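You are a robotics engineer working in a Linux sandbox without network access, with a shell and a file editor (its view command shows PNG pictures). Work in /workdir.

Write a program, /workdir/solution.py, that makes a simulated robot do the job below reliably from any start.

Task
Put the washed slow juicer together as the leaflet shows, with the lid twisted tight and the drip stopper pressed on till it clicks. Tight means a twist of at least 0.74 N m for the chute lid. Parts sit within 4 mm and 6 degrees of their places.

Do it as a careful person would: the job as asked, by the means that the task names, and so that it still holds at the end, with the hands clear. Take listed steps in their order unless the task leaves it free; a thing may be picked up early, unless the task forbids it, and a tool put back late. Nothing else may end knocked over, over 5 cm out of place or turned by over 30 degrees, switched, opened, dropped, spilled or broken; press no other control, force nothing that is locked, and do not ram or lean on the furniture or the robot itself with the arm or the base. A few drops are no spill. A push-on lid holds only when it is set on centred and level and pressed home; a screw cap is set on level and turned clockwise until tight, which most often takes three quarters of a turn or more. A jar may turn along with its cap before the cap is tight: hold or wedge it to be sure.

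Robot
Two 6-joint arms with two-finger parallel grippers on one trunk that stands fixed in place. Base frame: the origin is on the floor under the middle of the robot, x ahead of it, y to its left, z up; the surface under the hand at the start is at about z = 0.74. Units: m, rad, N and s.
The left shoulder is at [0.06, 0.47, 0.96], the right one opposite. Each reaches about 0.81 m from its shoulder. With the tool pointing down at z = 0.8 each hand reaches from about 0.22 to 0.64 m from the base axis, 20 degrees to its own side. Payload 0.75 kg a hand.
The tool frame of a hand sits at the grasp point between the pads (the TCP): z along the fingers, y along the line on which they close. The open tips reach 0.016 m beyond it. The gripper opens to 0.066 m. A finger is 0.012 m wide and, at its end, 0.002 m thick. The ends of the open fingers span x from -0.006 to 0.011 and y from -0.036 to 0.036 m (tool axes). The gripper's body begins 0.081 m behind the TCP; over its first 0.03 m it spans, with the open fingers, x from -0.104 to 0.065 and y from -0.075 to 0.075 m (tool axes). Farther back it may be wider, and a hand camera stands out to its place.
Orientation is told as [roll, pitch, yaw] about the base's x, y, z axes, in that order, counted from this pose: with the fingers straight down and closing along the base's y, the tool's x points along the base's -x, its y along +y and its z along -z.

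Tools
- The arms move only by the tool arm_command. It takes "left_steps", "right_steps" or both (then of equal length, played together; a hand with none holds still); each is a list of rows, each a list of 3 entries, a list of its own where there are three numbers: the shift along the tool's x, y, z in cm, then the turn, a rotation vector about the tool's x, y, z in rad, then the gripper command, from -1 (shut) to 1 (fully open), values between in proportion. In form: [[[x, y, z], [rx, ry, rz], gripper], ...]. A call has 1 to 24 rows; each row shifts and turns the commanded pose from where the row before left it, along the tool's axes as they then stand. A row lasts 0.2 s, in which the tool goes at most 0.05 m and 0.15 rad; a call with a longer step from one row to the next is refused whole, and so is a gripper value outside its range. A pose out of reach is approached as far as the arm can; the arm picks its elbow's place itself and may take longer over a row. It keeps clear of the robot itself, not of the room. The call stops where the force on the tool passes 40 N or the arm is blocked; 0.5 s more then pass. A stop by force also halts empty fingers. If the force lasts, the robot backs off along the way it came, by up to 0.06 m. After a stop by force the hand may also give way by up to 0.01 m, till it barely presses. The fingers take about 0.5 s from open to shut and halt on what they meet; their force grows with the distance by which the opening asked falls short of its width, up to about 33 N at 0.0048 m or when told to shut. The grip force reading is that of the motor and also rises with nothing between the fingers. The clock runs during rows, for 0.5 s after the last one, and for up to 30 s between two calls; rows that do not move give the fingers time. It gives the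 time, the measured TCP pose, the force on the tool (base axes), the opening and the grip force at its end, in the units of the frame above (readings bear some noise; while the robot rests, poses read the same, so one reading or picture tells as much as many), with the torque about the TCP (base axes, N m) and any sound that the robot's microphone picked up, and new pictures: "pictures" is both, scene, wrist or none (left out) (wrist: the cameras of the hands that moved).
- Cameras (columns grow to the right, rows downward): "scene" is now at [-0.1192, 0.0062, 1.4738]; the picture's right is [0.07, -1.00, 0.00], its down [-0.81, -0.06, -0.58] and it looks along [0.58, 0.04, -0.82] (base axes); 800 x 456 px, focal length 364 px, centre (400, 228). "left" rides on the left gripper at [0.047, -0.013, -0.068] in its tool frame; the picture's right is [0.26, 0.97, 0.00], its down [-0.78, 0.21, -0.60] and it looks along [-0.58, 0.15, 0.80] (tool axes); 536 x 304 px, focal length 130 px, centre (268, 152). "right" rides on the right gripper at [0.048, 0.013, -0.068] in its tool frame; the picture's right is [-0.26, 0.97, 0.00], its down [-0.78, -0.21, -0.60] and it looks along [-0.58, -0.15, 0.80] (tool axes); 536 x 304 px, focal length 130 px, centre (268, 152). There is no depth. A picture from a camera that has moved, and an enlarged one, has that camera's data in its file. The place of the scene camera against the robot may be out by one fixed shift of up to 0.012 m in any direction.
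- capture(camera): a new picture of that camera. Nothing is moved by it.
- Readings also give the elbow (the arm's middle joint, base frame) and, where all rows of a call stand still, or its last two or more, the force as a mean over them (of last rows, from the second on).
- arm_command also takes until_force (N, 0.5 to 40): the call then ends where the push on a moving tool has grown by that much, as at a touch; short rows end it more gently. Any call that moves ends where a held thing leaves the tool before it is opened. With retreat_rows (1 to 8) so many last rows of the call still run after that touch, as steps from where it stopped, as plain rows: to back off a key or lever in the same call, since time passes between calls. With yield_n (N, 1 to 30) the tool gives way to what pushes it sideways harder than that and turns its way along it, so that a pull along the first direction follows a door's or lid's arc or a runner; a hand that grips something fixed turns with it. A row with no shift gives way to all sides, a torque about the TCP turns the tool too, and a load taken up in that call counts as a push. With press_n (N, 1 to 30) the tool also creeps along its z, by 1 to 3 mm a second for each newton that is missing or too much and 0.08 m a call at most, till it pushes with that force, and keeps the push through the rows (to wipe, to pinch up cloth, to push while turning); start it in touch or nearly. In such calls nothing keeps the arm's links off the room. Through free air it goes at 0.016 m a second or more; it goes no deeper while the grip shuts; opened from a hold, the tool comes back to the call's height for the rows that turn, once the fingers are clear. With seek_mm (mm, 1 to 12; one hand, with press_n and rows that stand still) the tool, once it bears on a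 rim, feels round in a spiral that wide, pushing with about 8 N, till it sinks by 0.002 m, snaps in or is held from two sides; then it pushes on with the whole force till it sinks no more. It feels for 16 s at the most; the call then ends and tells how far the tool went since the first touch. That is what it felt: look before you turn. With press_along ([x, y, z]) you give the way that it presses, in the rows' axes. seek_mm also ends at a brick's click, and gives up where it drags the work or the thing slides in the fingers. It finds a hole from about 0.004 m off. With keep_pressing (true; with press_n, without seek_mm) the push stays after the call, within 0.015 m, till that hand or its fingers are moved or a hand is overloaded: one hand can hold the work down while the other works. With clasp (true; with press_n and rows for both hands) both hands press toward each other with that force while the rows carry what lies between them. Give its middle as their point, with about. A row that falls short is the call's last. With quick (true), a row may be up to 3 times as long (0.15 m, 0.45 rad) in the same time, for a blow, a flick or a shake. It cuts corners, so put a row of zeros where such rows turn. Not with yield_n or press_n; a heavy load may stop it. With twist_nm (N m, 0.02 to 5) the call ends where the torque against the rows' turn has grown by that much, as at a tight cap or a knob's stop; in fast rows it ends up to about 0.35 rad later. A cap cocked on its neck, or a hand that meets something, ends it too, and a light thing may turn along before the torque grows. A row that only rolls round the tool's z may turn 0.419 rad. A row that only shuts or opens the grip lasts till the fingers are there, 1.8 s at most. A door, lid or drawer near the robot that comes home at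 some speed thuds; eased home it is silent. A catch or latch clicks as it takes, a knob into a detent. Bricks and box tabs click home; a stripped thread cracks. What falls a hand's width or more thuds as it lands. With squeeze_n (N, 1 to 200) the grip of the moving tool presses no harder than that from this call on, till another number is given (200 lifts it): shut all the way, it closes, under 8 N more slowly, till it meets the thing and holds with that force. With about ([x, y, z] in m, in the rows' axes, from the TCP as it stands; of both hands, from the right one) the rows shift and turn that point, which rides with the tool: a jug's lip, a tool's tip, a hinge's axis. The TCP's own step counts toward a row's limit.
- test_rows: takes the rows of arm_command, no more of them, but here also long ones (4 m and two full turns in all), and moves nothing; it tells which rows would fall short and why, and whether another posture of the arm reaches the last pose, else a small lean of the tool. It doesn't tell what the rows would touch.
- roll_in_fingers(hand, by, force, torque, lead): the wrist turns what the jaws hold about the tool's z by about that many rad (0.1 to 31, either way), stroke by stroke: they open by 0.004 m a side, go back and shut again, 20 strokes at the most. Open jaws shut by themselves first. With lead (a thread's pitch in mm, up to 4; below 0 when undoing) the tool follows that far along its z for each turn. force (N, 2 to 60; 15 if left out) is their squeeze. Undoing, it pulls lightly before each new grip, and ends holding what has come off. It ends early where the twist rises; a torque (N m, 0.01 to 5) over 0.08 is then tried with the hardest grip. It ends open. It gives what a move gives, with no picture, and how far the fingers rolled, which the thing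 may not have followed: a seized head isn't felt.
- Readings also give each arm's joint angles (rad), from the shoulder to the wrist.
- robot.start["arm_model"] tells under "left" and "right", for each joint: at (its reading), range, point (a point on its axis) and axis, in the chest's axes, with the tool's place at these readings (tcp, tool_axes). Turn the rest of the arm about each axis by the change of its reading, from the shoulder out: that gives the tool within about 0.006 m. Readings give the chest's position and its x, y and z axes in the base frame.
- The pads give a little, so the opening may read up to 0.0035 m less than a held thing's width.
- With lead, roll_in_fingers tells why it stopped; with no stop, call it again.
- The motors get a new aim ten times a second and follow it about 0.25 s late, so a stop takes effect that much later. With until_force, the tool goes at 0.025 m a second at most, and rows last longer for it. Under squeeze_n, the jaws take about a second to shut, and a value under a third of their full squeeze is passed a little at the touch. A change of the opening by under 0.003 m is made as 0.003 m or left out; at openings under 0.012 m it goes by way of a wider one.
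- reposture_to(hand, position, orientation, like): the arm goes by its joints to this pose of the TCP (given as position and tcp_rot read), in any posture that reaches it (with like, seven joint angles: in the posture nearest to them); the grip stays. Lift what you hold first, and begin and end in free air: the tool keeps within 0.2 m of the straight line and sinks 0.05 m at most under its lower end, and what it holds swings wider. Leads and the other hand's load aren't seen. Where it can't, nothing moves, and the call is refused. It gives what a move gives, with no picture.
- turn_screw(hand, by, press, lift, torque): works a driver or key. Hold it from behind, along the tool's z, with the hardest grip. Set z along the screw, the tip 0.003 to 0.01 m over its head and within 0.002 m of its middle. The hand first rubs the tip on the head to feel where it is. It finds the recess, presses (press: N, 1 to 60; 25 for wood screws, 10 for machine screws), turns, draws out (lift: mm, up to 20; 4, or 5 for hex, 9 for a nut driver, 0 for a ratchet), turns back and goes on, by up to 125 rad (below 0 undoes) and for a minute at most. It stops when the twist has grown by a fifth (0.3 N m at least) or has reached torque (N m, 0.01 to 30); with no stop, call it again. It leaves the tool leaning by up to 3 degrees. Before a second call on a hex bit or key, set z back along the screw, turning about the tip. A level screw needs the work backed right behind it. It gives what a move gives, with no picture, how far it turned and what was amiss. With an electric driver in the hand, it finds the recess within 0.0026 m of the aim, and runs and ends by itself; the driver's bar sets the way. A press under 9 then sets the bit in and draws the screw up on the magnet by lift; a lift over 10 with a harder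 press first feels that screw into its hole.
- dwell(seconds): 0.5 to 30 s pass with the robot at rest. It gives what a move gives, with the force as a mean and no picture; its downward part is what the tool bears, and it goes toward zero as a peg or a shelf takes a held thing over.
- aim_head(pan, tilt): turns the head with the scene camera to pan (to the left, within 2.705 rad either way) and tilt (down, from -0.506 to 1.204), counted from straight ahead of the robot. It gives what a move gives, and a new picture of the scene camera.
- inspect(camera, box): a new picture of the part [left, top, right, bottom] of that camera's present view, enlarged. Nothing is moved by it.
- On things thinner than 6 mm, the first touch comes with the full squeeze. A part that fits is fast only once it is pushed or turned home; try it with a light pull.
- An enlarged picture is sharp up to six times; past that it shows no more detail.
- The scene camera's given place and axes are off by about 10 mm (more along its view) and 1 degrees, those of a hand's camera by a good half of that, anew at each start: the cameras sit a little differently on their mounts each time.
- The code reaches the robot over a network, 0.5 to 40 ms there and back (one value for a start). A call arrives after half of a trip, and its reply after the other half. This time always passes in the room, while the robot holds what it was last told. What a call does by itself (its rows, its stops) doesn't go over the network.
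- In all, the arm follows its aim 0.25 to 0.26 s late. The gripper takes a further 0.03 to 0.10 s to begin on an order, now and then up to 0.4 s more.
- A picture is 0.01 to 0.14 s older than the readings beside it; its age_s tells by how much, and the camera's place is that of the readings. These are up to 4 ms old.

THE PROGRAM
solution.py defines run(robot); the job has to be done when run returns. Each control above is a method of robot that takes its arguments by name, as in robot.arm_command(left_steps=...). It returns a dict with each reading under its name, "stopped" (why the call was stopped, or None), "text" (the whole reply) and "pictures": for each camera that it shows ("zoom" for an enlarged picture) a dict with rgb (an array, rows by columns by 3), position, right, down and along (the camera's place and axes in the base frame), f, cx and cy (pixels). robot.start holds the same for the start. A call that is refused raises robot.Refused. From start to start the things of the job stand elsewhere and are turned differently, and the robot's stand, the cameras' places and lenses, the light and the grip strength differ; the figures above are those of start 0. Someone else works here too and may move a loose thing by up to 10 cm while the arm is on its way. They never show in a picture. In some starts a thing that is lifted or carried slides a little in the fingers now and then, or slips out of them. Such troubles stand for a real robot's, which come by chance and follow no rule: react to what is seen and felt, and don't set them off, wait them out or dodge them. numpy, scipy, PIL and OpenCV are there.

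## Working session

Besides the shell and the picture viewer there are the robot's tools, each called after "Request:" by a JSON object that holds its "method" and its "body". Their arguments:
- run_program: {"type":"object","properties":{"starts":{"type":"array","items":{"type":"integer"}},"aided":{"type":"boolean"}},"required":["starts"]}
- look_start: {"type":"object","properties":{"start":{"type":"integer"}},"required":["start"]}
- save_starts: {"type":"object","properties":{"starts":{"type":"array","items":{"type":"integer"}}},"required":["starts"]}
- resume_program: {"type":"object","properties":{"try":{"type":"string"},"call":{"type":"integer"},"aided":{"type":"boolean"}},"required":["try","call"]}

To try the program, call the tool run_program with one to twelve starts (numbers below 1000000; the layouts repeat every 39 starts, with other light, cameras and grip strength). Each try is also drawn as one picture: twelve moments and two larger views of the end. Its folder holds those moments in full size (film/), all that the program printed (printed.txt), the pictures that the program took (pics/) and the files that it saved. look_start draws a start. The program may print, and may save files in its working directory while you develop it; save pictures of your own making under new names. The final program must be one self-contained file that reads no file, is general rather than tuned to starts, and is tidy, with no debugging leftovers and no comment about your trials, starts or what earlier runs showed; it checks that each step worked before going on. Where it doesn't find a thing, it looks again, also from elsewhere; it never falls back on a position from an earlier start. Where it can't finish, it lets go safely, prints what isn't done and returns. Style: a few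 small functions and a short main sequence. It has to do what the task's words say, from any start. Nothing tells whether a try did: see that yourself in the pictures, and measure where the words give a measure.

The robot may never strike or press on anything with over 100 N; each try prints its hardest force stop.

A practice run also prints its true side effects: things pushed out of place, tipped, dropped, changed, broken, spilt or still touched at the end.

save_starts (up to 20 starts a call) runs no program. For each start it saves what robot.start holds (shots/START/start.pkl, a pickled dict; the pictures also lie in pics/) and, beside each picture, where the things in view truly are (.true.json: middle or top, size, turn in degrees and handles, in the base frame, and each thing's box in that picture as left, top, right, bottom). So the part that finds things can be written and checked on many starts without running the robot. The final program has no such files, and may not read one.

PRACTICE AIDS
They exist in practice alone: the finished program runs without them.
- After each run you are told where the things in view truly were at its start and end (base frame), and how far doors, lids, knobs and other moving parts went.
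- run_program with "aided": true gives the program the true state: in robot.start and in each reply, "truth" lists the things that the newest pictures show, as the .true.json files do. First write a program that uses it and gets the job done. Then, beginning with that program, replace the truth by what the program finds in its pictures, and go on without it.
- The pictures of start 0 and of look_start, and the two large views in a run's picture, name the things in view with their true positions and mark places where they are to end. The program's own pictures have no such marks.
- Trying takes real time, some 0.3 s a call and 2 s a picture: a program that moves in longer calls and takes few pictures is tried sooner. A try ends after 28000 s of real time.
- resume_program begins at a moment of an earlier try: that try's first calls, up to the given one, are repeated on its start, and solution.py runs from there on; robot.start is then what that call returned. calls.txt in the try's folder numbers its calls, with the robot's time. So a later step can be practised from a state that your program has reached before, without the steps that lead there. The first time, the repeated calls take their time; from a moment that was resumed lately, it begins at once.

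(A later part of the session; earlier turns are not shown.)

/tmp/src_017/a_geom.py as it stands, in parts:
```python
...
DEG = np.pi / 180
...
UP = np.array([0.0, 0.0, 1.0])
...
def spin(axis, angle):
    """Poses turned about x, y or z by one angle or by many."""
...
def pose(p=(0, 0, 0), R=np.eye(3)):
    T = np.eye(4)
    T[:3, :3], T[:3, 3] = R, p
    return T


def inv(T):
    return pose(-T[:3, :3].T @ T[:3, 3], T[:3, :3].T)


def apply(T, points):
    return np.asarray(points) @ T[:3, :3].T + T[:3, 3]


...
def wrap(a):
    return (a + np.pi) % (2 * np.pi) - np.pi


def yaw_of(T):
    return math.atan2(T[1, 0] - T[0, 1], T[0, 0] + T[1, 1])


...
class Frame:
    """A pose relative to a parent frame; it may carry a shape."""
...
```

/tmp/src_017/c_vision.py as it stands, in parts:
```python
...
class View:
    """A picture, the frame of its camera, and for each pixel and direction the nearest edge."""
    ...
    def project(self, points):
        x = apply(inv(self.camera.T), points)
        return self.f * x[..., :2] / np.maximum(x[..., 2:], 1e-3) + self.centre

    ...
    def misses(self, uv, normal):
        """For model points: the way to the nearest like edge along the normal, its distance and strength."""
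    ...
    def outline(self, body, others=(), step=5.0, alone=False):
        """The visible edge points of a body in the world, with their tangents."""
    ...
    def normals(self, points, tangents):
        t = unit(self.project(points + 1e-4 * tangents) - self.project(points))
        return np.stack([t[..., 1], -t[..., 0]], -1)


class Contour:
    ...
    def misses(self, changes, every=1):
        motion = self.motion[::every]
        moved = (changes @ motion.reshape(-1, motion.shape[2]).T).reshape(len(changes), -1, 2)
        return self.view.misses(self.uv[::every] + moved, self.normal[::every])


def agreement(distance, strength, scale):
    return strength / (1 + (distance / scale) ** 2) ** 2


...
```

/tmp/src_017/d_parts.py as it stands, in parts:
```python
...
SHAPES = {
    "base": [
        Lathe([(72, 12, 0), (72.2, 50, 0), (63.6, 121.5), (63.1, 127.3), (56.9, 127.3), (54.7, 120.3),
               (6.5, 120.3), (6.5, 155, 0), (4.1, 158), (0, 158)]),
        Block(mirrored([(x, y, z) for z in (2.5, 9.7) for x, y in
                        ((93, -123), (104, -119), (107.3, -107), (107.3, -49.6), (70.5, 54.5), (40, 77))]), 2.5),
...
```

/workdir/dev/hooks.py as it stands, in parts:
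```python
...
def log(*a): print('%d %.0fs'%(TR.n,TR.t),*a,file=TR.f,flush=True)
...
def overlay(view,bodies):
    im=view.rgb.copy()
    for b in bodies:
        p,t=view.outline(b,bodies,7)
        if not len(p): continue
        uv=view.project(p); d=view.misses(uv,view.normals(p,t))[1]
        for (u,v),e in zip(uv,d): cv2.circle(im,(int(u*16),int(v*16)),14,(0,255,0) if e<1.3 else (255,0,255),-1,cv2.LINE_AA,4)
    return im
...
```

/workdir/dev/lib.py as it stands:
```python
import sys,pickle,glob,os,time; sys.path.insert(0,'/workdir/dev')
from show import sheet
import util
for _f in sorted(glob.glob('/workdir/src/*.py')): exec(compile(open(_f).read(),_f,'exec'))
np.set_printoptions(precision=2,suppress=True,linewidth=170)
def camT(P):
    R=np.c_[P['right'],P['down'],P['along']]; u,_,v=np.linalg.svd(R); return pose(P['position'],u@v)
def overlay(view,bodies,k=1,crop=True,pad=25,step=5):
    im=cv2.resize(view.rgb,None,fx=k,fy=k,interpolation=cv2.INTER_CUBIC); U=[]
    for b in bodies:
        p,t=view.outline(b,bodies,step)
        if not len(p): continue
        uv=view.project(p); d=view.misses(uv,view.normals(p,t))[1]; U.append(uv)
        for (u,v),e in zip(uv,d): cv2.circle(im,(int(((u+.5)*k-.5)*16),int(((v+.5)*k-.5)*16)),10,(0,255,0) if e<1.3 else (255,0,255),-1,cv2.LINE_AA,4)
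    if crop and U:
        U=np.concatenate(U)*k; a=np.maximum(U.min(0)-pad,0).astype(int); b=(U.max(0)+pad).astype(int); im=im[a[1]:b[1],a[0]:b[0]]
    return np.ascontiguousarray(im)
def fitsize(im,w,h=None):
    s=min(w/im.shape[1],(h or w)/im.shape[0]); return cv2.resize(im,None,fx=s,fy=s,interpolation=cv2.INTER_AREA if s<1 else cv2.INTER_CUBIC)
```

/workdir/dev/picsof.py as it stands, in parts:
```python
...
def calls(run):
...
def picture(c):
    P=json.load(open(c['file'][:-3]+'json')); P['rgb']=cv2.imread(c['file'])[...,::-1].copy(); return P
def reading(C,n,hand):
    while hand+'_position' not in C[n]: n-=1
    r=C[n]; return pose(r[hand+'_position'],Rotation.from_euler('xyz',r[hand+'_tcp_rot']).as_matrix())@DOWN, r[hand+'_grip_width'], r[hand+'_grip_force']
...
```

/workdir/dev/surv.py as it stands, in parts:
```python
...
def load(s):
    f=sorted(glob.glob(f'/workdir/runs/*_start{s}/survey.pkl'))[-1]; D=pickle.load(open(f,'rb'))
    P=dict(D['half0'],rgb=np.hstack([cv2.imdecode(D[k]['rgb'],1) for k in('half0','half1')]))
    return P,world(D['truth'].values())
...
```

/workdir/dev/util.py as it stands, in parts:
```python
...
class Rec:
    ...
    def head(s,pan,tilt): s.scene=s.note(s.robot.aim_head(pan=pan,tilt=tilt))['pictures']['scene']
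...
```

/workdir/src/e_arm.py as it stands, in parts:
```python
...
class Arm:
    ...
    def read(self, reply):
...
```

```bash
cd /workdir; grep mount runs/019_*/log.txt | cut -c1-120; cut -c1-210 runs/019_start4/log.txt | sed -n 1,75p
```

```text
runs/019_start1/log.txt:21 46s mount left [-8.4  1.2 -3.6 -0.   0.2  0.4]
runs/019_start1/log.txt:27 55s mount right [  3.9   6.1 -12.7   0.4  -0.5   0.3]
runs/019_start10/log.txt:21 37s mount left [ 3.4  0.9 -8.6  0.1 -0.  -0.3]
runs/019_start10/log.txt:27 46s mount right [ 1.1  2.8  4.6  0.2 -0.3  0.6]
runs/019_start11/log.txt:19 48s mount left [-2.8  2.8 16.4 -0.5 -0.1  0. ]
runs/019_start11/log.txt:25 56s mount right [-3.8  5.1 -8.1  0.2 -0.3  0.3]
runs/019_start12/log.txt:21 48s mount left [-1.7  1.8 -2.9 -0.4 -0.   0.6]
runs/019_start12/log.txt:27 57s mount right [ 3.2 -1.1  1.9 -0.   0.1 -0.1]
runs/019_start14/log.txt:21 27s mount left [ 0.5 -1.4 -3.2  0.   0.3 -0.3]
runs/019_start14/log.txt:27 35s mount right [-5.8 -6.6 -7.7  0.1 -0.1  0.5]
runs/019_start16/log.txt:21 49s mount left [ 1.9 -0.7 -7.2 -0.2  0.1 -0.2]
runs/019_start16/log.txt:27 58s mount right [-6.8 -4.7 -4.4  0.5 -0.3 -0.2]
runs/019_start19/log.txt:21 37s mount left [ 0.9 -0.1 -6.4  0.2  0.3  0.3]
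runs/019_start19/log.txt:27 46s mount right [ -2.9   3.  -22.5   0.3  -0.6  -0.3]
runs/019_start4/log.txt:21 46s mount left [-2.3  0.2 -6.3  0.4  0.2 -0.3]
runs/019_start4/log.txt:27 56s mount right [-1.9  4.1 -4.3 -0.3 -0.4  0.1]
runs/019_start6/log.txt:21 45s mount left [-0.3 -0.8  0.8  0.   0.3 -0.3]
runs/019_start6/log.txt:27 54s mount right [ 7.6  2.   7.3 -0.4  0.  -0.3]
runs/019_start9/log.txt:21 37s mount left [-0.5 -6.5  7.1 -0.  -0.3 -0.3]
runs/019_start9/log.txt:27 46s mount right [-3.3  6.1 -3.   0.3  0.   0.1]
5 7s found ['stopper', 'pusher', 'pot', 'lid', 'hopper', 'cage', 'beaker', 'basket', 'sieve', 'seal', 'base', 'auger', 'drum']
18 7s head [ 0.8  9.  25.8 -0.2 -0.2  0.3]
18 7s stopper 419.9 433.0 z-0.0 t0.0 y0 | true 419 439 z0..18 t0 y-126
18 7s pusher 402.2 -225.3 z0.0 t0.0 y-0 | true 409 -219 z0..92 t0 y-36
18 7s pot 338.3 -373.9 z-0.0 t0.0 y-0 | true 346 -368 z0..85 t0 y139
18 7s lid 575.7 -169.0 z-0.0 t0.0 y0 | true 582 -161 z0..75 t0 y-98
18 7s hopper 514.3 -364.1 z0.0 t0.0 y-0 | true 522 -357 z0..46 t0 y-68
18 7s cage 551.8 502.6 z0.0 t0.0 y0 | true 550 510 z0..66 t0 y-87
18 7s beaker 424.1 -139.6 z-0.0 t0.0 y0 | true 429 -133 z0..85 t0 y-97
18 7s basket 393.6 337.9 z0.0 t0.0 y0 | true 393 343 z0..68 t0 y80
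18 7s sieve 375.2 150.3 z0.0 t0.0 y0 | true 378 156 z0..26 t0 y85
18 7s seal 373.4 230.0 z-0.0 t0.0 y0 | true 375 235 z0..10 t0 y119
18 7s base 550.8 53.7 z0.0 t0.0 y-89 | true 554 61 z0..182 t0 y-88
18 7s auger 729.2 -270.7 z0.0 t0.0 y0 | true 736 -261 z0..76 t0 y-142
18 7s drum 633.4 318.9 z0.0 t0.0 y136 | true 616 315 z0..80 t0 y-88
21 46s mount left [-2.3  0.2 -6.3  0.4  0.2 -0.3]
23 46s   fit stop:0.60 cage:0.74 beak:0.20 bask:0.73 siev:0.71 seal:0.87 base:0.65 drum:0.32 f:0.90 | hand [-2.4 -5.5  0.8 -0.3 -0.1 -0.4] 0.6s
27 56s mount right [-1.9  4.1 -4.3 -0.3 -0.4  0.1]
29 56s   fit push:0.87 pot:0.78 lid:0.87 hopp:0.69 beak:0.58 base:0.50 auge:0.51 f:0.98 | hand [ 7.4 -3.2 -0.3  2.7  1.1 -1. ] 0.5s
30 62s STATE drum {'arm_command': '6:33s', 'aim_head': '1:4s', 'inspectscene': '17:82s', 'inspectleft': '3:15s', 'inspectright': '3:11s'} cpu 65 mem 197160
30 62s - clear_hands  0.0s
33 62s   fit base:0.91 | base [0.  0.1 0.  0.  0.  0. ] 0.2s
33 62s       base 550.9 53.6 z0.0 t0.0 y-89 | true 554 61 z0..182 t0 y-88
33 62s - take_stock drum misfit [ 260.7 -121.3  135.1] | true 616 315 z0..80 t0 y-88 | base base 550.9 53.6 z0.0 t0.0 y-89 true 554 61 z0..182 t0 y-88 1.7s
33 62s PLAN drum None 2.7s
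33 62s PLAN drum left lean 11 flip 0 pinch 1 cost 1.7 drop 0 1.9s
33 62s PLAN drum left lean 34 flip 0 pinch 1 cost 2.9 drop 0 2.3s
33 62s - plan_part  7.1s
36 75s   fit bask:0.88 drum:0.59 f:0.97 | hand [ 1.7 -0.9 -0.   0.4 -0.3 -0.1] drum [ 0.2  0.3  0.2  0.  -0.  -0. ] 0.6s
36 75s       drum 633.1 318.9 z0.2 t0.0 y136 | true 616 315 z0..80 t0 y-88
38 75s   fit bask:0.92 drum:0.59 f:0.97 | hand [ 0.3 -0.2 -0.   0.1  0.1 -0. ] drum [ 0.1  0.2  0.2  0.  -0.   0.3] 0.4s
38 75s       drum 632.9 318.8 z0.4 t0.0 y136 | true 616 315 z0..80 t0 y-88
39 78s   glide l x1 miss [-1.3  0.3 -0.4] 0.5deg F [ 2.4 -1.1  2.9] Mz -0.09 w23.4
40 79s - grasp w3.2 g28.7 0.0s
41 81s   glide l x1 miss [0.5 0.1 8.2] 1.0deg F [ 3.4 -0.8 -6.1] Mz 0.08 w3.2
43 81s   fit bask:0.75 drum:0.59 f:0.97 | hand [-0.3  0.2  0.1  0.1 -0.1  0.1] drum [-0.2  0.7 -0.6  0.9 -0.3 -1.6] 0.4s
43 81s       drum 632.0 319.1 z31.1 t1.6 y135 | true 615 315 z28..113 t2 y-87
43 81s - pick_up  3.1s
47 91s   fit beak:0.81 drum:0.60 f:0.90 f:0.94 | hand [-0.7 -1.9  1.8  0.2  0.1  0.2] drum [-0.4  0.7 -1.7  0.1 -0.8 -0.4] 0.5s
47 91s       drum 262.6 -17.5 z26.5 t0.3 y-90 | true 285 -17 z26..107 t0 y44
47 91s - line_up drum (30, 0, 15) misfit [ 1.  26.5  1.3] 0.9s
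48 93s   glide l x1 miss [ 1.7  0.6 -0.1] 0.4deg F [-0.2 -0.4  0.5] Mz -0.17 w2.8
50 94s   trim l x2 miss [ 0.8 -0.1 -0.1] 0.5deg F [-1.3  4.5 -1.9] Mz -0.11 w2.8
51 96s   glide l x1 miss [ 1.6 -0.4 -0.5] 0.5deg F [-2.5  3.1  0.3] Mz 0.08 w2.8
52 96s   trim l x1 miss [ 1.1  0.1 -0.2] 0.4deg F [ 0.6 -1.  -1.1] Mz -0.09 w2.8
54 96s   fit beak:0.80 drum:0.61 f:0.58 f:0.76 | hand [-0.2 -0.1 -0.3  0.1  0.2  0.1] drum [-0.1 -0.1  0.1 -0.1 -0.   1. ] 0.4s
54 96s       drum 261.5 -16.7 z0.7 t0.5 y-88 | true 284 -16 z-1..82 t1 y45
57 101s   glide l x1 miss [-0.   0.5  1.2] 0.2deg F [-0.5  0.4 -4.4] Mz -0.08 w11.9
59 101s   fit beak:0.81 drum:0.62 f:0.85 f:0.97 | hand [ 0.1 -0.1  0.2 -0.  -0.1 -0. ] drum [-0.8 -0.7  0.1  0.1  0.   1.2] 0.4s
59 101s       drum 261.8 -16.3 z0.1 t0.1 y-88 | true 284 -15 z0..80 t0 y45
59 101s - set_down  3.0s
60 107s - clear_hands  0.2s
63 107s   fit base:0.91 | base [-0.  0.  0.  0.  0.  0.] 0.2s
63 107s       base 550.9 53.6 z0.0 t0.0 y-89 | true 554 61 z0..182 t0 y-88
63 107s - take_stock drum misfit [ 309.5 -121.2    1.2] | true 284 -15 z0..80 t0 y45 | base base 550.9 53.6 z0.0 t0.0 y-89 true 554 61 z0..182 t0 y-88 1.5s
63 107s PLAN drum left lean 34 flip 0 pinch 1 cost 2.9 drop 0 2.5s
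63 107s - plan_part  2.5s
66 115s   fit siev:0.84 drum:0.66 | hand [ 0.4  0.5 -0.6  0.   0.  -0.1] drum [-0.  -0.   0.  -0.  -0.  -0.2] 0.3s
66 115s       drum 261.7 -16.3 z0.1 t0.1 y-88 | true 284 -15 z0..80 t0 y45
68 115s   fit siev:0.77 drum:0.66 | hand [ 0.1 -0.1 -0.1 -0.  -0.1  0. ] drum [ 0. -0.  0. -0. -0.  0.] 0.3s
68 115s       drum 261.7 -16.3 z0.1 t0.1 y-88 | true 284 -15 z0..80 t0 y45
69 118s   glide l x1 miss [-0.6 -2.9  3.5] 0.4deg F [-0.7 -1.1  2.7] Mz 0.01 w23.8
71 120s   trim l x2 miss [-0.6  0.3  1.3] 0.9deg F [ 0.6 -4.3 -4.1] Mz 0.0 w23.8
72 121s - grasp w2.8 g29.2 0.0s
73 122s   glide l x1 miss [ 0.4 -3.   6.3] 0.9deg F [-0.1 -0.3 -8.2] Mz 0.01 w2.8
75 122s   fit siev:0.72 drum:0.60 | hand [-0.   0.3 -0.1 -0.  -0.   0. ] drum [ 0.3 -0.9  2.1 -0.6 -1.4 -1.8] 0.3s
75 122s       drum 260.7 -11.5 z35.2 t0.8 y-90 | true 283 -11 z33..116 t1 y45
75 122s - pick_up  2.7s
78 127s   fit base:0.69 drum:0.52 f:0.05 f:0.60 | hand [-0.9 -0.2 -0.6  0.2 -0.1 -0.3] drum [-0.   0.2  0.1 -0.1  0.  -0.4] 0.5s
78 127s       drum 564.7 53.8 z182.2 t2.2 y-90 | true 586 58 z176..265 t2 y46
79 129s   glide l x1 miss [-1.  -1.4  3.1] 0.4deg F [ 16.7 -10.6   1.9] Mz -0.07 w2.8
80 129s   trim l x1 miss [-0.7  1.1  0.9] 0.5deg F [ 14.2 -11.4  -0.1] Mz 0.05 w2.8
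82 129s   fit base:0.73 drum:0.58 f:0.05 f:0.30 | hand [-0.1  0.1  0.2 -0.   0.  -0.1] drum [ 0.3 -0.1  0.  -0.  -0.1  0.9] 0.5s
82 129s       drum 564.6 50.2 z195.8 t0.6 y-88 | true 586 54 z193..276 t1 y46
82 129s - line_up drum (75, 0, 3) misfit [ 2.1 74.5  1.1] 2.0s
```

View /workdir/runs/019_start4/film.png

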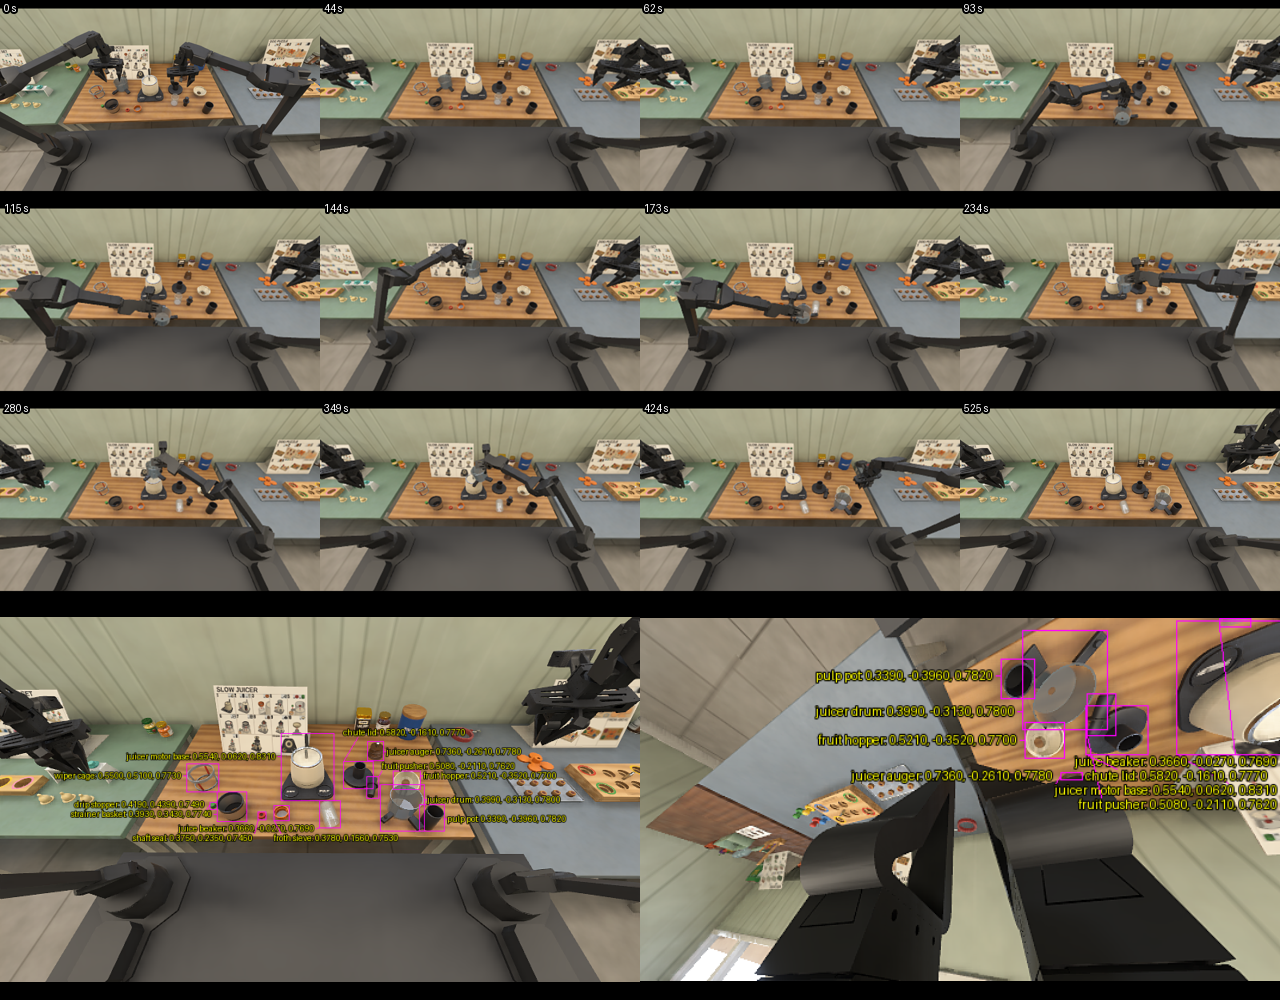

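```bash
cd /workdir/dev; cat > drumhead.py <<'E'
from picsof import *
ims=[]
runs=[os.path.basename(r) for r in sorted(glob.glob('/workdir/runs/019_*'))]
for run in runs:
    S=pickle.load(open(f'/workdir/runs/{run}/state_drum.pkl','rb')); C=calls(run); head=Frame(S['head'])
    drum=Frame(S['parts']['drum'],shape=SHAPES['drum'],name='drum')
    best=None
    for n in range(3,19):
        if C[n]['kind']=='inspect' and 'scene' in C[n]['args']:
            P=picture(C[n]); x=apply(inv(head.T),drum.p+.04*UP); uv=P['f']*x[:2]/x[2]+[P['cx'],P['cy']]
            d=np.linalg.norm(uv-[400,228])
            if n>5 and (best is None or d<best[0]): best=(d,n,P)
    v=View(best[2],head); ims.append(fitsize(overlay(v,[drum],1,False)[:,170:630],400))
    print(run,best[1],round(yaw_of(drum.T)/DEG),S['truth']['drum']['yaw'])
while len(ims)%4: ims.append(ims[0]*0)
cv2.imwrite('/workdir/view/a.png',np.vstack([np.hstack(ims[i:i+4]) for i in range(0,len(ims),4)])[...,::-1])
E
export OMP_NUM_THREADS=1 OPENBLAS_NUM_THREADS=1; python3 drumhead.py
```

```text
019_start1 18 -86 -87.0
019_start10 17 -90 -90.0
019_start11 15 98 95.0
019_start12 18 -93 -92.0
019_start14 14 -89 -88.0
019_start16 18 -72 -73.0
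019_start19 17 -94 -94.0
019_start4 18 136 -88.0
019_start6 17 -93 -92.0
019_start9 17 -83 -82.0
```

View /workdir/view/a.png

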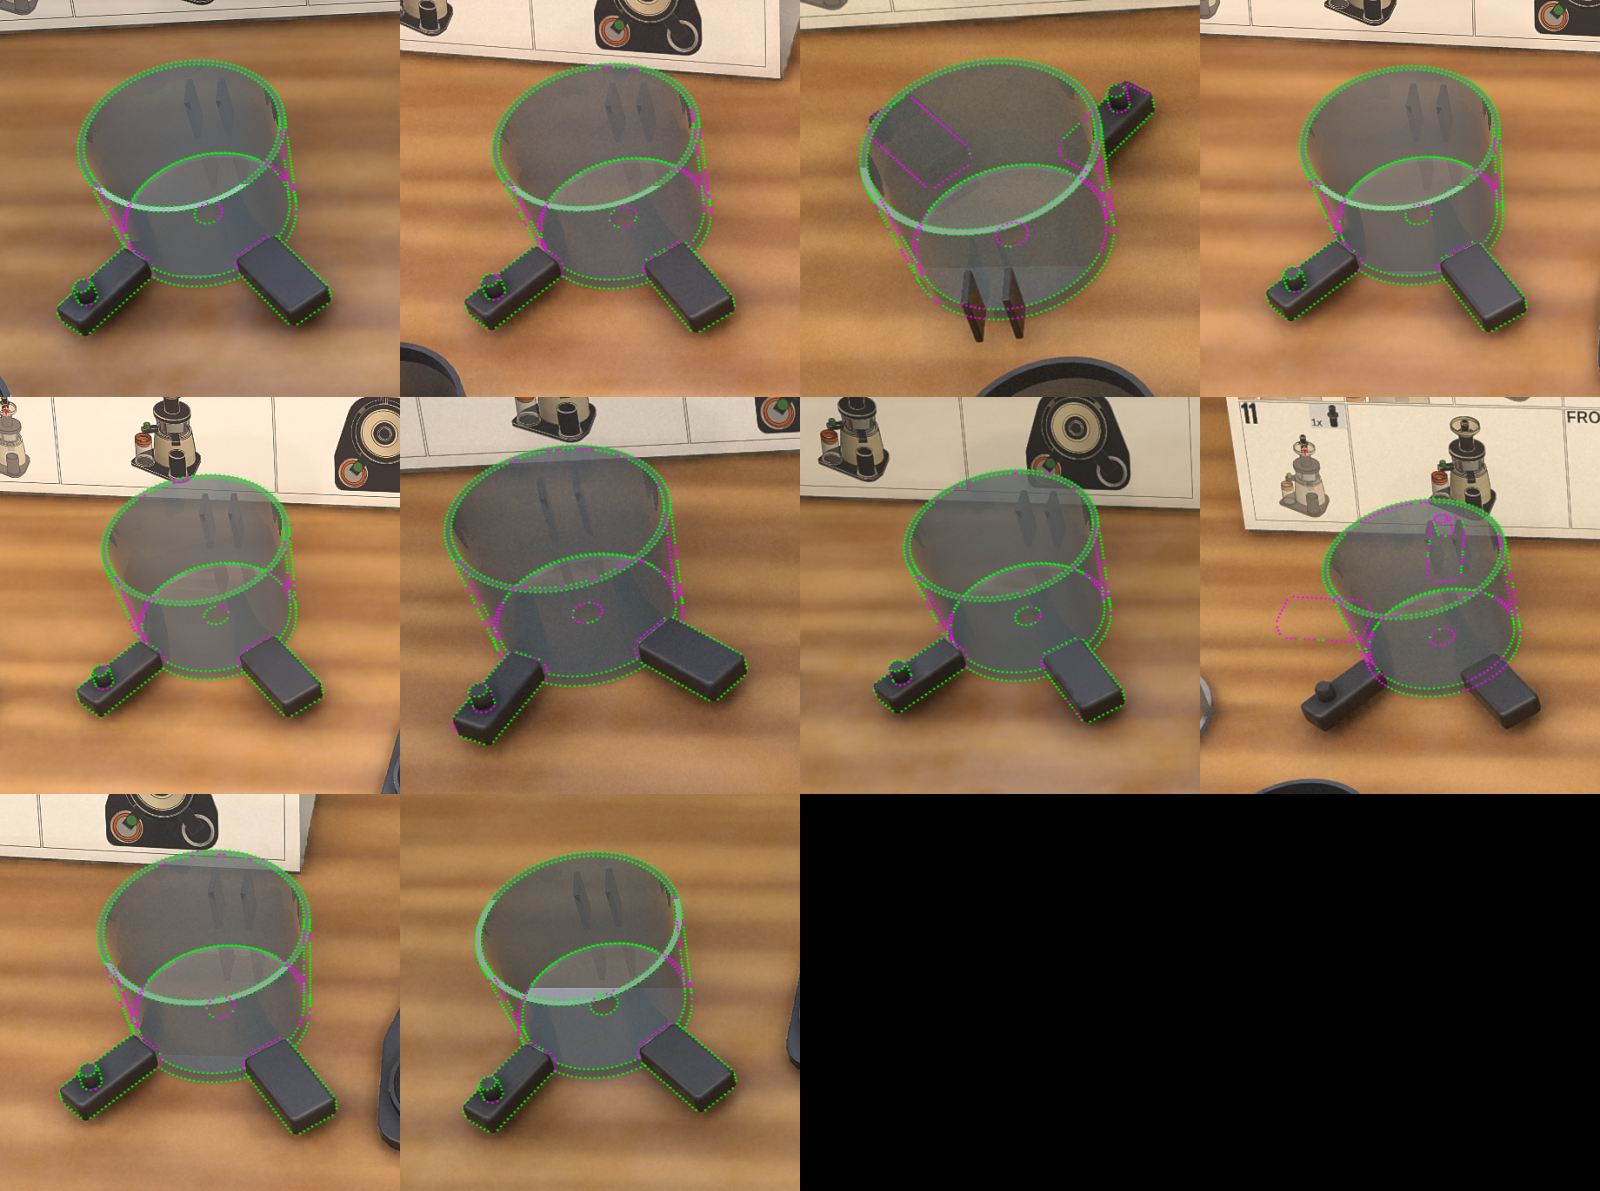

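```bash
cd /workdir/dev; cat > drumhead2.py <<'E'
from picsof import *
runs=[os.path.basename(r) for r in sorted(glob.glob('/workdir/runs/019_*')+glob.glob('/workdir/runs/018_start[37]')+glob.glob('/workdir/runs/017_start[08]'))]
for run in runs:
  f=sorted(glob.glob(f'/workdir/runs/{run}/state_*.pkl'),key=lambda f:pickle.load(open(f,'rb'))['n'])[0]
  S=pickle.load(open(f,'rb')); C=calls(run); head=Frame(S['head']); out=[]
  for name in ('drum','base'):
    drum=Frame(S['parts'][name],shape=SHAPES[name],name=name); best=None
    for n in range(3,19):
        if C[n]['kind']=='inspect' and 'scene' in C[n]['args']:
            P=picture(C[n]); x=apply(inv(head.T),drum.p+.04*UP); uv=P['f']*x[:2]/x[2]+[P['cx'],P['cy']]
            d=np.linalg.norm(uv-[400,228])
            if n>5 and (best is None or d<best[0]): best=(d,n,P)
    v=View(best[2],head); t0=time.time()
    A=np.arange(0,360,4)+2; sc=[]
    for T in pose(drum.p+[.001,.001,0])@spin(Z,A*DEG):
        p,t=v.outline(Frame(T,shape=drum.shape),step=9,alone=True); sc.append((agreement(*v.misses(v.project(p),v.normals(p,t))[1:],6)-.3).sum())
    sc=np.array(sc); k=sc.argmax(); far=np.abs(wrap((A-A[k])*DEG))>15*DEG
    out.append('%s err %.0f best %.0f second %.0f median %.0f %.1fs'%(name,wrap((A[k]-S['truth'][name]['yaw'])*DEG)/DEG,sc[k],sc[far].max(),np.median(sc),time.time()-t0))
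  print(run,' | '.join(out))
E
export OMP_NUM_THREADS=1 OPENBLAS_NUM_THREADS=1; python3 drumhead2.py; cd ..; python3 - <<'E'
import json,glob
for s in range(20):
    d=json.load(open(f'shots/{s}/pics/000_scene.true.json'))
    print(s,[ (t['centre'][:2],t['yaw']) for t in d['things'] if t['name'] in('juicer drum','juicer motor base')],end='; ')
E
```

```text
017_start0 drum err 0 best 207 second 159 median 138 0.7s | base err 0 best 277 second 152 median 93 1.1s
017_start8 drum err -2 best 177 second 164 median 138 0.6s | base err 0 best 278 second 151 median 93 1.1s
018_start3 drum err 2 best 175 second 146 median 128 0.7s | base err 0 best 266 second 158 median 97 1.1s
018_start7 drum err 1 best 186 second 158 median 140 0.7s | base err -1 best 269 second 156 median 89 1.1s
019_start1 drum err 1 best 192 second 156 median 132 0.6s | base err 1 best 275 second 152 median 93 1.1s
019_start10 drum err 0 best 182 second 140 median 123 0.7s | base err 1 best 261 second 141 median 91 1.2s
019_start11 drum err 3 best 164 second 145 median 134 0.6s | base err 3 best 266 second 157 median 96 1.1s
019_start12 drum err -2 best 174 second 152 median 131 0.6s | base err 0 best 283 second 155 median 95 1.2s
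019_start14 drum err -2 best 170 second 145 median 126 0.6s | base err 0 best 259 second 143 median 87 1.1s
019_start16 drum err 3 best 144 second 123 median 108 0.7s | base err -1 best 251 second 153 median 96 1.2s
019_start19 drum err 0 best 172 second 141 median 123 0.6s | base err 3 best 240 second 147 median 92 1.1s
019_start4 drum err -2 best 133 second 111 median 98 0.6s | base err -2 best 261 second 153 median 94 1.2s
019_start6 drum err -2 best 175 second 157 median 137 0.6s | base err 0 best 275 second 151 median 96 1.1s
019_start9 drum err 0 best 211 second 169 median 150 0.6s | base err 1 best 273 second 154 median 95 1.2s
0 [([0.466, 0.007], -78.0), ([0.489, 0.238], -90.0)]; 1 [([0.482, -0.029], -91.0), ([0.495, 0.232], -87.0)]; 2 [([0.47, 0.018], -97.0), ([0.598, 0.247], -95.0)]; 3 [([0.467, 0.038], -94.0), ([0.457, 0.302], -88.0)]; 4 [([0.554, 0.061], -88.0), ([0.616, 0.315], -88.0)]; 5 [([0.421, 0.039], -89.0), ([0.477, 0.287], -74.0)]; 6 [([0.493, -0.04], -90.0), ([0.483, 0.169], -92.0)]; 7 [([0.459, 0.018], -105.0), ([0.49, 0.269], -95.0)]; 8 [([0.494, 0.023], -90.0), ([0.429, 0.285], -92.0)]; 9 [([0.507, 0.006], -95.0), ([0.455, 0.236], -82.0)]; 10 [([0.521, 0.011], -99.0), ([0.523, 0.263], -90.0)]; 11 [([0.503, -0.003], -89.0), ([0.481, 0.234], 95.0)]; 12 [([0.464, -0.049], -90.0), ([0.485, 0.182], -92.0)]; 13 [([0.418, -0.002], -94.0), ([0.508, 0.248], -73.0)]; 14 [([0.471, -0.014], -98.0), ([0.55, 0.231], -88.0)]; 15 [([0.413, 0.002], -93.0), ([0.43, 0.253], -127.0)]; 16 [([0.571, 0.019], -85.0), ([0.597, 0.271], -73.0)]; 17 [([0.455, -0.032], -96.0), ([0.548, 0.221], -74.0)]; 18 [([0.514, 0.072], -90.0), ([0.557, 0.296], -88.0)]; 19 [([0.563, 0.016], -85.0), ([0.595, 0.251], -94.0)]; 
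```

```bash
cd /workdir; for s in 16 19 9 14 11 1 10 6 12; do echo "== $s"; awk '/STATE seal/{f=1} f' runs/019_start$s/log.txt | grep -A2 "PLAN seal [lr]\|line_up seal (3\|line_up seal (4\|set_down\|TROUBLE" | grep "PLAN seal [lr]\|line_up\|TROUBLE\|set_down" | cut -c1-130 | head -12; done
```

```text
== 16
141 172s PLAN seal left lean 38 flip 1 pinch 0 cost 20.8 drop 49 2.0s
178 212s - set_down  14.0s
186 228s TROUBLE in plan_touch Trouble neither hand gets there
189 228s TROUBLE in plan_touch Trouble neither hand gets there
192 228s TROUBLE in plan_touch Trouble neither hand gets there
== 19
140 161s PLAN seal left lean 38 flip 1 pinch 0 cost 20.1 drop 49 1.5s
172 200s - set_down  7.5s
177 211s TROUBLE in plan_touch Trouble neither hand gets there
180 211s TROUBLE in plan_touch Trouble neither hand gets there
183 211s TROUBLE in plan_touch Trouble neither hand gets there
== 9
135 161s PLAN seal left lean 28 flip 1 pinch 0 cost 17.0 drop 40 5.9s
179 211s - set_down  13.2s
184 225s TROUBLE in plan_touch Trouble neither hand gets there
187 225s TROUBLE in plan_touch Trouble neither hand gets there
190 225s TROUBLE in plan_touch Trouble neither hand gets there
== 14
149 155s PLAN seal right lean 20 flip 1 pinch 0 cost 13.4 drop 30 8.7s
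182 202s - line_up seal (36, 0, 0.8) misfit [ 0.1 36.5  0.3] 4.4s
198 213s - set_down  14.1s
212 243s TROUBLE in tap_seal Stopped the right arm was stopped: stopped in row 20 (right hand): the force on the tool passed its l
220 249s PLAN seal left lean 34 flip 1 pinch 0 cost 19.9 drop 46 2.2s
224 286s TROUBLE in pick_up Trouble the seal is not where it was
275 402s TROUBLE in plan_part Trouble no grasp takes the seal to its place
278 402s TROUBLE in plan_part Trouble no grasp takes the seal to its place
281 402s TROUBLE in plan_part Trouble no grasp takes the seal to its place
== 11
167 235s PLAN seal left lean 6 flip 0 pinch 0 cost 3.6 drop 0 8.2s
167 235s PLAN seal left lean 28 flip 1 pinch 0 cost 16.8 drop 39 4.2s
173 270s TROUBLE in pick_up Trouble the seal is not where it was
182 283s PLAN seal left lean 28 flip 1 pinch 0 cost 17.1 drop 39 5.1s
229 338s - set_down  13.6s
== 1
158 188s PLAN seal left lean 28 flip 1 pinch 0 cost 16.8 drop 40 2.9s
187 227s - set_down  8.7s
== 10
138 160s PLAN seal left lean 30 flip 1 pinch 0 cost 17.3 drop 40 4.8s
169 201s - set_down  6.7s
== 6
134 165s PLAN seal right lean 26 flip 1 pinch 0 cost 18.6 drop 37 6.3s
175 212s - set_down  9.8s
== 12
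164 211s PLAN seal right lean 20 flip 1 pinch 0 cost 16.3 drop 30 11.2s
191 258s - line_up seal (36, 0, 0.8) misfit [ 0.7 35.   0.2] 1.8s
203 266s - set_down  12.5s
```

```bash
cd /workdir; for s in 16 19 9 14; do echo "== $s"; n=$(grep -n "set_down" runs/019_start$s/log.txt | sed -n 3p | cut -d: -f1); [ -z "$n" ] && continue; head -$n runs/019_start$s/log.txt | tail -22 | cut -c1-190; done
```

```text
== 16
156 201s   glide l x1 miss [-0.2  0.9 -4.5] 0.6deg F [-7.6  8.2 -0.6] Mz 0.06 w25.6
158 201s   fit seal:0.86 base:0.62 drum:0.55 stop:0.95 | hand [-0.2 -0.1 -0.4 -0.  -0.2 -0.2] seal [-0.  -0.  -0.1 -0.2  0.1  0. ] 0.8s
158 201s       seal 583.2 41.3 z186.2 t0.7 y-12 | true 589 23 z189..201 t2 y170
158 201s - line_up seal (56, 6, 4) misfit [ 5.8 60.7  0.7] 1.4s
159 204s   glide l x1 miss [-0.6 -0.3 -1.7] 0.2deg F [-13.2  12.2  -2.3] Mz 0.06 w25.6
161 204s   fit seal:0.85 base:0.58 drum:0.55 stop:0.85 | hand [ 0.2 -0.1  0.2 -0.  -0.  -0. ] seal [ 0.  -0.  -0.1 -0.1 -0.1  0. ] 0.9s
161 204s       seal 589.8 40.0 z175.6 t0.3 y-12 | true 596 22 z180..191 t3 y169
164 208s   trim l x3 miss [-0.1 -0.4  0.4] 0.3deg F [ 7.7 -8.2  1.8] Mz -0.06 w25.6
166 208s   fit seal:0.85 base:0.55 drum:0.64 stop:0.85 | hand [0.  0.2 0.2 0.1 0.  0.1] seal [ 0.  -0.  -0.1 -0.1 -0.   0. ] 0.6s
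166 208s       seal 588.9 39.9 z173.5 t0.3 y-12 | true 595 22 z177..189 t3 y169
166 208s - line_up seal (np.float64(48.60308839575847), 0, 0.8) misfit [ 0.1 48.   0.3] 2.6s
169 212s   glide l x1 miss [-1.3 -1.5  3.1] 0.3deg F [ 13.7 -12.5   1.6] Mz -0.02 w33.6
171 212s   fit stop:0.83 seal:0.15 base:0.54 drum:0.59 | hand [-0.1 -0.3 -0.3 -0.1 -0.   0.2] seal [-2.3  0.  -1.4  0.2 -0.3  0. ] 1.0s
171 212s       seal 588.6 42.1 z124.1 t0.4 y-84 | true 590 25 z132..175 t64 y-157
174 212s   fit stop:0.85 seal:0.38 base:0.60 drum:0.58 | hand [-0.9 -0.3 -0.4 -0.1 -0.1  0.2] seal [ 0.1 -0.1  1.8 -3.6 -5.2  0. ] 1.0s
174 212s       seal 585.6 42.8 z139.2 t57.0 y-88 | true 590 25 z132..175 t64 y-157
176 212s   fit stop:0.87 seal:0.41 base:0.56 drum:0.58 | hand [-0.9 -0.1 -0.7 -0.1 -0.1  0.2] seal [0.1 0.2 2.2 9.8 7.2 0. ] 1.3s
176 212s       seal 585.1 42.5 z139.6 t56.8 y-78 | true 590 25 z132..175 t64 y-157
178 212s   fit stop:0.81 seal:0.50 base:0.57 drum:0.58 | hand [-0.8  0.  -1.1 -0.1 -0.1  0.2] seal [-1.7 -2.5  0.6  3.1  1.6  0. ] 1.2s
178 212s       seal 585.0 42.5 z148.9 t41.2 y-85 | true 590 25 z132..175 t64 y-157
178 212s - lose seal 0.0s
178 212s - set_down  14.0s
== 19
151 178s - grasp w27.3 g4.3 0.0s
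152 179s   glide l x1 miss [ 0.8 -0.5  3.1] 0.5deg F [ 8.9 -5.1 -5.2] Mz 0.0 w27.3
154 179s   fit seal:0.70 f:0.97 f:0.96 | hand [ 0.2  0.8 -0.1 -0.  -0.  -0.3] seal [ 0.3 -0.2 -1.8  1.3  1.5 -0. ] 0.3s
154 179s       seal 372.7 230.9 z35.3 t2.7 y0 | true 363 210 z37..47 t0 y91
154 179s - pick_up  2.1s
158 190s   fit stop:0.84 base:0.63 seal:0.76 drum:0.70 | hand [-0.2 -0.6  0.  -0.1 -0.2 -0. ] seal [-0.5  0.1 -0.9  0.8 -0.3  0. ] 1.0s
158 190s       seal 575.6 51.2 z207.6 t1.3 y155 | true 563 28 z208..220 t3 y-108
158 190s - line_up seal (88, 25, 6) misfit [25.3 82.1  1.3] 1.5s
159 193s   glide l x1 miss [ 0.6  0.4 -0.1] 0.2deg F [-11.3  11.1  -1. ] Mz -0.01 w27.3
161 193s   fit base:0.57 seal:0.90 drum:0.78 stop:0.90 | hand [-0.7  0.   0.7  0.  -0.  -0. ] seal [-0.1  0.1 -0.6  0.7  0.2  0. ] 0.8s
161 193s       seal 592.8 43.6 z180.0 t0.6 y155 | true 580 20 z182..194 t3 y-108
161 193s - line_up seal (56, 6, 4) misfit [ 6.5 54.5  0.6] 1.4s
162 195s   glide l x1 miss [0.3 0.4 0.4] 0.1deg F [-13.   12.4  -2.2] Mz -0.04 w27.3
164 195s   fit base:0.65 seal:0.85 drum:0.79 stop:0.85 | hand [-0.3 -0.2  0.2 -0.   0.   0. ] seal [-0.   0.1 -0.4  0.6  0.1 -0. ] 0.5s
164 195s       seal 598.7 41.7 z173.2 t0.5 y155 | true 586 18 z176..189 t4 y-107
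164 195s - line_up seal (np.float64(48.896234292338264), 0, 0.8) misfit [ 0.4 47.7  0.5] 1.0s
167 200s   glide l x1 miss [ 0.5 -2.8  6.2] 0.5deg F [ 12.8 -11.3  -0.1] Mz 0.0 w33.3
169 200s   fit stop:0.94 base:0.59 seal:0.34 drum:0.67 | hand [ 0.5 -0.1 -0.2 -0.1 -0.  -0. ] seal [ 2.1  2.4  2.7 -0.5  0.1  0. ] 0.8s
169 200s       seal 601.7 40.0 z128.2 t0.5 y-84 | true 586 18 z142..167 t25 y-105
172 200s   fit stop:0.98 base:0.61 seal:0.92 drum:0.68 | hand [ 0.1  0.1 -0.3 -0.  -0.1 -0. ] seal [-0.2 -0.3  0.8 -4.3 -0.2  0. ] 0.8s
172 200s       seal 598.7 42.0 z149.2 t24.4 y-84 | true 586 18 z142..167 t25 y-105
172 200s - set_down  7.5s
== 9
152 195s   glide l x1 miss [0.7 0.4 4.8] 0.1deg F [-11.3  12.3  -1.7] Mz 0.08 w26.0
154 195s   fit seal:0.73 beak:0.16 base:0.65 drum:0.72 stop:0.20 | hand [-0.6 -0.  -0.2  0.1  0.1  0. ] seal [ 0.  -0.  -0.1  0.1 -0.   0. ] 0.9s
154 195s       seal 534.5 -0.0 z176.5 t0.1 y-131 | true 525 5 z179..191 t3 y125
154 195s - line_up seal (56, 6, 4) misfit [ 7.2 51.   0.1] 1.5s
155 198s   glide l x1 miss [ 0.1 -0.2  3.3] 0.4deg F [-11.8  13.3  -2.8] Mz 0.05 w26.0
157 198s   fit seal:0.77 base:0.69 drum:0.75 | hand [ 0.3  0.1  0.1 -0.1  0.  -0.1] seal [-0.  -0.   0.1 -0.2 -0.   0. ] 0.8s
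157 198s       seal 541.5 -1.7 z162.1 t0.5 y-131 | true 532 4 z164..176 t3 y125
161 202s   trim l x4 miss [ 0.6 -0.2  1.9] 0.8deg F [ 1.8 -1.4 -1.7] Mz -0.02 w26.0
163 202s   fit seal:0.78 base:0.66 drum:0.73 | hand [ 0.  -0.2 -0.   0.  -0.  -0. ] seal [ 0.   0.  -0.1  0.  -0.1  0. ] 0.7s
163 202s       seal 540.7 -1.3 z163.4 t0.8 y-131 | true 531 4 z166..178 t3 y125
167 206s   trim l x4 miss [-0.2  0.6  1.6] 0.5deg F [ 6.8 -7.7  3.2] Mz 0.0 w26.0
169 206s   fit seal:0.79 base:0.69 drum:0.74 | hand [-0.1 -0.  -0.   0.  -0.  -0.1] seal [ 0.  -0.  -0.2  0.1 -0.  -0. ] 0.5s
169 206s       seal 541.3 -2.2 z163.5 t0.4 y-131 | true 532 4 z166..178 t3 y125
169 206s - line_up seal (np.float64(39.865572343087315), 0, 0.8) misfit [ 0.5 38.   0.4] 3.7s
172 211s   glide l x1 miss [0.8 0.7 6. ] 0.7deg F [ 13.4 -14.4   0.4] Mz -0.08 w33.0
174 211s   fit stop:0.80 seal:0.22 beak:0.72 base:0.55 drum:0.72 f:0.00 | hand [ 0.1  0.1  0.2  0.1 -0.1  0. ] seal [-0.4  0.1  0.5  0.6 -0.3 -0. ] 1.0s
174 211s       seal 541.5 -1.3 z126.0 t0.7 y-95 | true 531 4 z142..162 t15 y120
177 211s   fit stop:0.75 seal:0.51 beak:0.76 base:0.55 drum:0.69 f:0.00 | hand [-0.5 -0.1 -0.1  0.1 -0.2  0.1] seal [-1.8  0.5  2.2  4.1  4.  -0.1] 1.3s
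177 211s       seal 543.7 -2.2 z142.7 t5.9 y-95 | true 531 4 z142..162 t15 y120
179 211s   fit stop:0.70 seal:0.93 beak:0.79 base:0.57 drum:0.70 f:0.00 | hand [-0.5 -0.  -0.4  0.1 -0.2  0.1] seal [-2.3 -3.   6.1  1.3  6.   0. ] 1.0s
179 211s       seal 542.1 -1.8 z147.3 t14.4 y-96 | true 531 4 z142..162 t15 y120
179 211s - set_down  13.2s
== 14
170 193s - line_up seal (56, 6, 4) misfit [ 6.  58.4  0.3] 1.6s
171 196s   glide r x1 miss [-0.9 -1.4 -3.8] 0.6deg F [-7.  -6.3  0.4] Mz -0.01 w26.4
173 196s   fit stop:0.05 base:0.49 drum:0.68 seal:0.79 f:0.89 | hand [ 0.  -0.3 -0.  -0.1 -0.1  0. ] seal [ 0.   0.  -0.2 -0.4  0.3 -0. ] 0.8s
173 196s       seal 492.4 -20.2 z165.1 t0.7 y-159 | true 496 -15 z169..181 t3 y20
177 200s   trim r x4 miss [ 0.5  0.2 -0.3] 0.4deg F [-7.  -6.1 -2.5] Mz 0.02 w26.4
179 200s   fit stop:0.00 base:0.51 drum:0.69 seal:0.78 f:0.98 | hand [-0.2 -0.2 -0.1 -0.1  0.   0. ] seal [-0.  -0.  -0.1 -0.1  0.4  0. ] 0.9s
179 200s       seal 490.8 -21.9 z161.6 t0.3 y-159 | true 495 -17 z166..177 t2 y20
180 202s   trim r x1 miss [ 0.2  0.2 -0.6] 0.3deg F [-6.5 -7.6 -2.9] Mz 0.08 w26.4
182 202s   fit stop:0.00 base:0.51 drum:0.71 seal:0.76 f:0.89 | hand [ 0.1  0.1  0.1 -0.1  0.   0.1] seal [-0.  0. -0. -0. -0. -0.] 0.8s
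182 202s       seal 491.7 -21.7 z162.0 t0.3 y-159 | true 496 -16 z166..177 t2 y20
182 202s - line_up seal (36, 0, 0.8) misfit [ 0.1 36.5  0.3] 4.4s
183 205s   glide r x1 miss [-0.5 -0.3 -0.2] 0.2deg F [-12.  -11.1  -2.2] Mz -0.11 w26.4
184 205s   glide r x1 miss [0.3 0.5 2.1] 0.6deg F [-6.  -3.9  1.3] Mz -0.08 w26.4
188 208s   trim r x4 miss [-0.4 -1.6  1. ] 0.5deg F [8.2 7.3 2.4] Mz -0.06 w26.4
190 208s   fit stop:0.00 base:0.51 drum:0.67 seal:0.82 f:1.00 | hand [ 0.  -0.2 -0.4 -0.1 -0.  -0.1] seal [-0.   0.  -0.  -0.   0.3  0. ] 1.1s
190 208s       seal 491.8 -20.0 z155.2 t0.4 y-159 | true 496 -15 z159..170 t2 y20
193 213s   glide r x1 miss [0.1 1.8 7.4] 1.1deg F [ 2.   2.6 -3.5] Mz -0.04 w33.4
195 213s   fit stop:0.64 base:0.54 drum:0.70 seal:0.18 f:0.98 | hand [ 0.1  0.3  0.3  0.2  0.1 -0.1] seal [ 1.   0.2 -0.2 -0.1 -0.2  0. ] 1.1s
195 213s       seal 491.7 -22.7 z125.3 t0.2 y-99 | true 497 -13 z136..174 t49 y4
198 213s   fit stop:0.59 base:0.57 drum:0.72 seal:0.62 f:0.98 | hand [ 0.5  0.4 -0.8  0.1  0.2 -0.1] seal [ 2.4 -1.   4.7 -9.  11.3  0.1] 1.1s
198 213s       seal 493.8 -17.7 z147.4 t46.6 y-104 | true 497 -13 z136..174 t49 y4
198 213s - set_down  14.1s
```

```bash
cd /workdir/dev; cat > sealrel.py <<'E'
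from picsof import *
import ast
for s in (16,19,9,14,11,1,10,6,12):
    run=f'019_start{s}'; C=calls(run); L=open(f'/workdir/runs/{run}/log.txt').read().split('STATE seal')[1].split('\n')
    k=[i for i,l in enumerate(L) if '- set_down' in l][0]
    i=max(j for j in range(k) if 'glide' in L[j]); n=int(L[i].split()[0]); hand='left' if 'glide l' in L[i] else 'right'
    j=max(j for j in range(i) if '      seal' in L[j]); m=int(L[j].split()[0])
    S=pickle.load(open(f'/workdir/runs/{run}/state_seal.pkl','rb')); b=S['truth']['base']; a=b['yaw']*DEG
    shaft=np.array(b['centre'][:2])*1e3+24*np.array([-np.sin(a),np.cos(a)]); tr=np.array(L[j].split('true')[1].split()[:2],float)
    T0=reading(C,m,hand)[0]
    print(s,'true err',(tr-shaft).round(1),L[j].split('true')[1].split()[2:4],'est',L[j].split()[5:7],'moves',[ (C[c]['kind'][:3],((reading(C,c,hand)[0]-T0)[:3,3]*1e3).round(1),round(reading(C,c,hand)[1]*1e3,1)) for c in range(m+1,n)],'->',[l for l in L[i:k] if 'true' in l][-1].split('true')[1])
E
export OMP_NUM_THREADS=1 OPENBLAS_NUM_THREADS=1; python3 sealrel.py; cd ..; python3 - <<'E'
import cv2,numpy as np
ims=[cv2.imread(f) for f in ('runs/019_start16/fit166.jpg','runs/019_start19/fit164.jpg','runs/019_start9/fit169.jpg','runs/019_start14/fit190.jpg')]
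ims=[cv2.resize(i,(i.shape[1]*400//i.shape[0],400),interpolation=cv2.INTER_AREA) for i in ims]
W=max(i.shape[1] for i in ims)
cv2.imwrite('view/a.png',np.vstack([np.pad(i,((0,0),(0,W-i.shape[1]),(0,0))) for i in ims]))
E
```

```text
16 true err [0.1 0.9] ['z177..189', 't3'] est ['z173.5', 't0.3'] moves [('arm', array([-0.3,  0.6,  1. ]), 25.6), ('arm', array([ 0.4, -0.3,  1.2]), 33.6)] ->  590 25 z132..175 t64 y-157
19 true err [-0.9 -0.1] ['z176..189', 't4'] est ['z173.2', 't0.5'] moves [('arm', array([ 0.1,  0.1, -3.4]), 27.3), ('arm', array([ 1.7,  1.4, -3.1]), 33.3)] ->  586 18 z142..167 t25 y-105
9 true err [1.1 0.1] ['z166..178', 't3'] est ['z163.5', 't0.4'] moves [('arm', array([-0.1,  0. , -0.3]), 26.0), ('arm', array([-1.2, -0.2,  0.4]), 33.0)] ->  531 4 z142..162 t15 y120
14 true err [1.2 2.3] ['z159..170', 't2'] est ['z155.2', 't0.4'] moves [('arm', array([-0.1,  0. , -0.2]), 26.4), ('arm', array([0.2, 0.6, 0.2]), 33.4)] ->  497 -13 z136..174 t49 y4
11 true err [-2.  -1.4] ['z166..179', 't3'] est ['z164.5', 't0.4'] moves [('arm', array([-0.1,  0.2,  1.9]), 26.7), ('arm', array([0.1, 0.2, 2.1]), 32.8)] ->  525 -4 z142..167 t34 y-73
1 true err [1.  0.4] ['z169..180', 't2'] est ['z165.9', 't0.3'] moves [('arm', array([ 1.4, -1. ,  4.2]), 25.4), ('arm', array([ 0.4, -1.7, -2.4]), 33.4)] ->  510 -31 z138..173 t42 y-173
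10 true err [ 0.3 -0.2] ['z168..180', 't2'] est ['z165.4', 't0.2'] moves [('arm', array([ 0.3, -0.8,  0.4]), 25.7), ('arm', array([ 0.3, -0.8,  0.4]), 32.8)] ->  545 7 z126..136 t0 y-179
6 true err [ 1. -1.] ['z166..177', 't2'] est ['z162.3', 't1.2'] moves [('arm', array([-0.1,  0. ,  0.2]), 26.7), ('arm', array([-0.3, -0.6, -0.2]), 32.8)] ->  518 -41 z142..164 t18 y-13
12 true err [-1.  1.] ['z158..169', 't2'] est ['z155.1', 't0.2'] moves [('arm', array([ 0.3,  0.6, -1. ]), 26.5), ('arm', array([ 0. ,  0. , -1.4]), 33.5)] ->  488 -47 z141..168 t29 y-172
```

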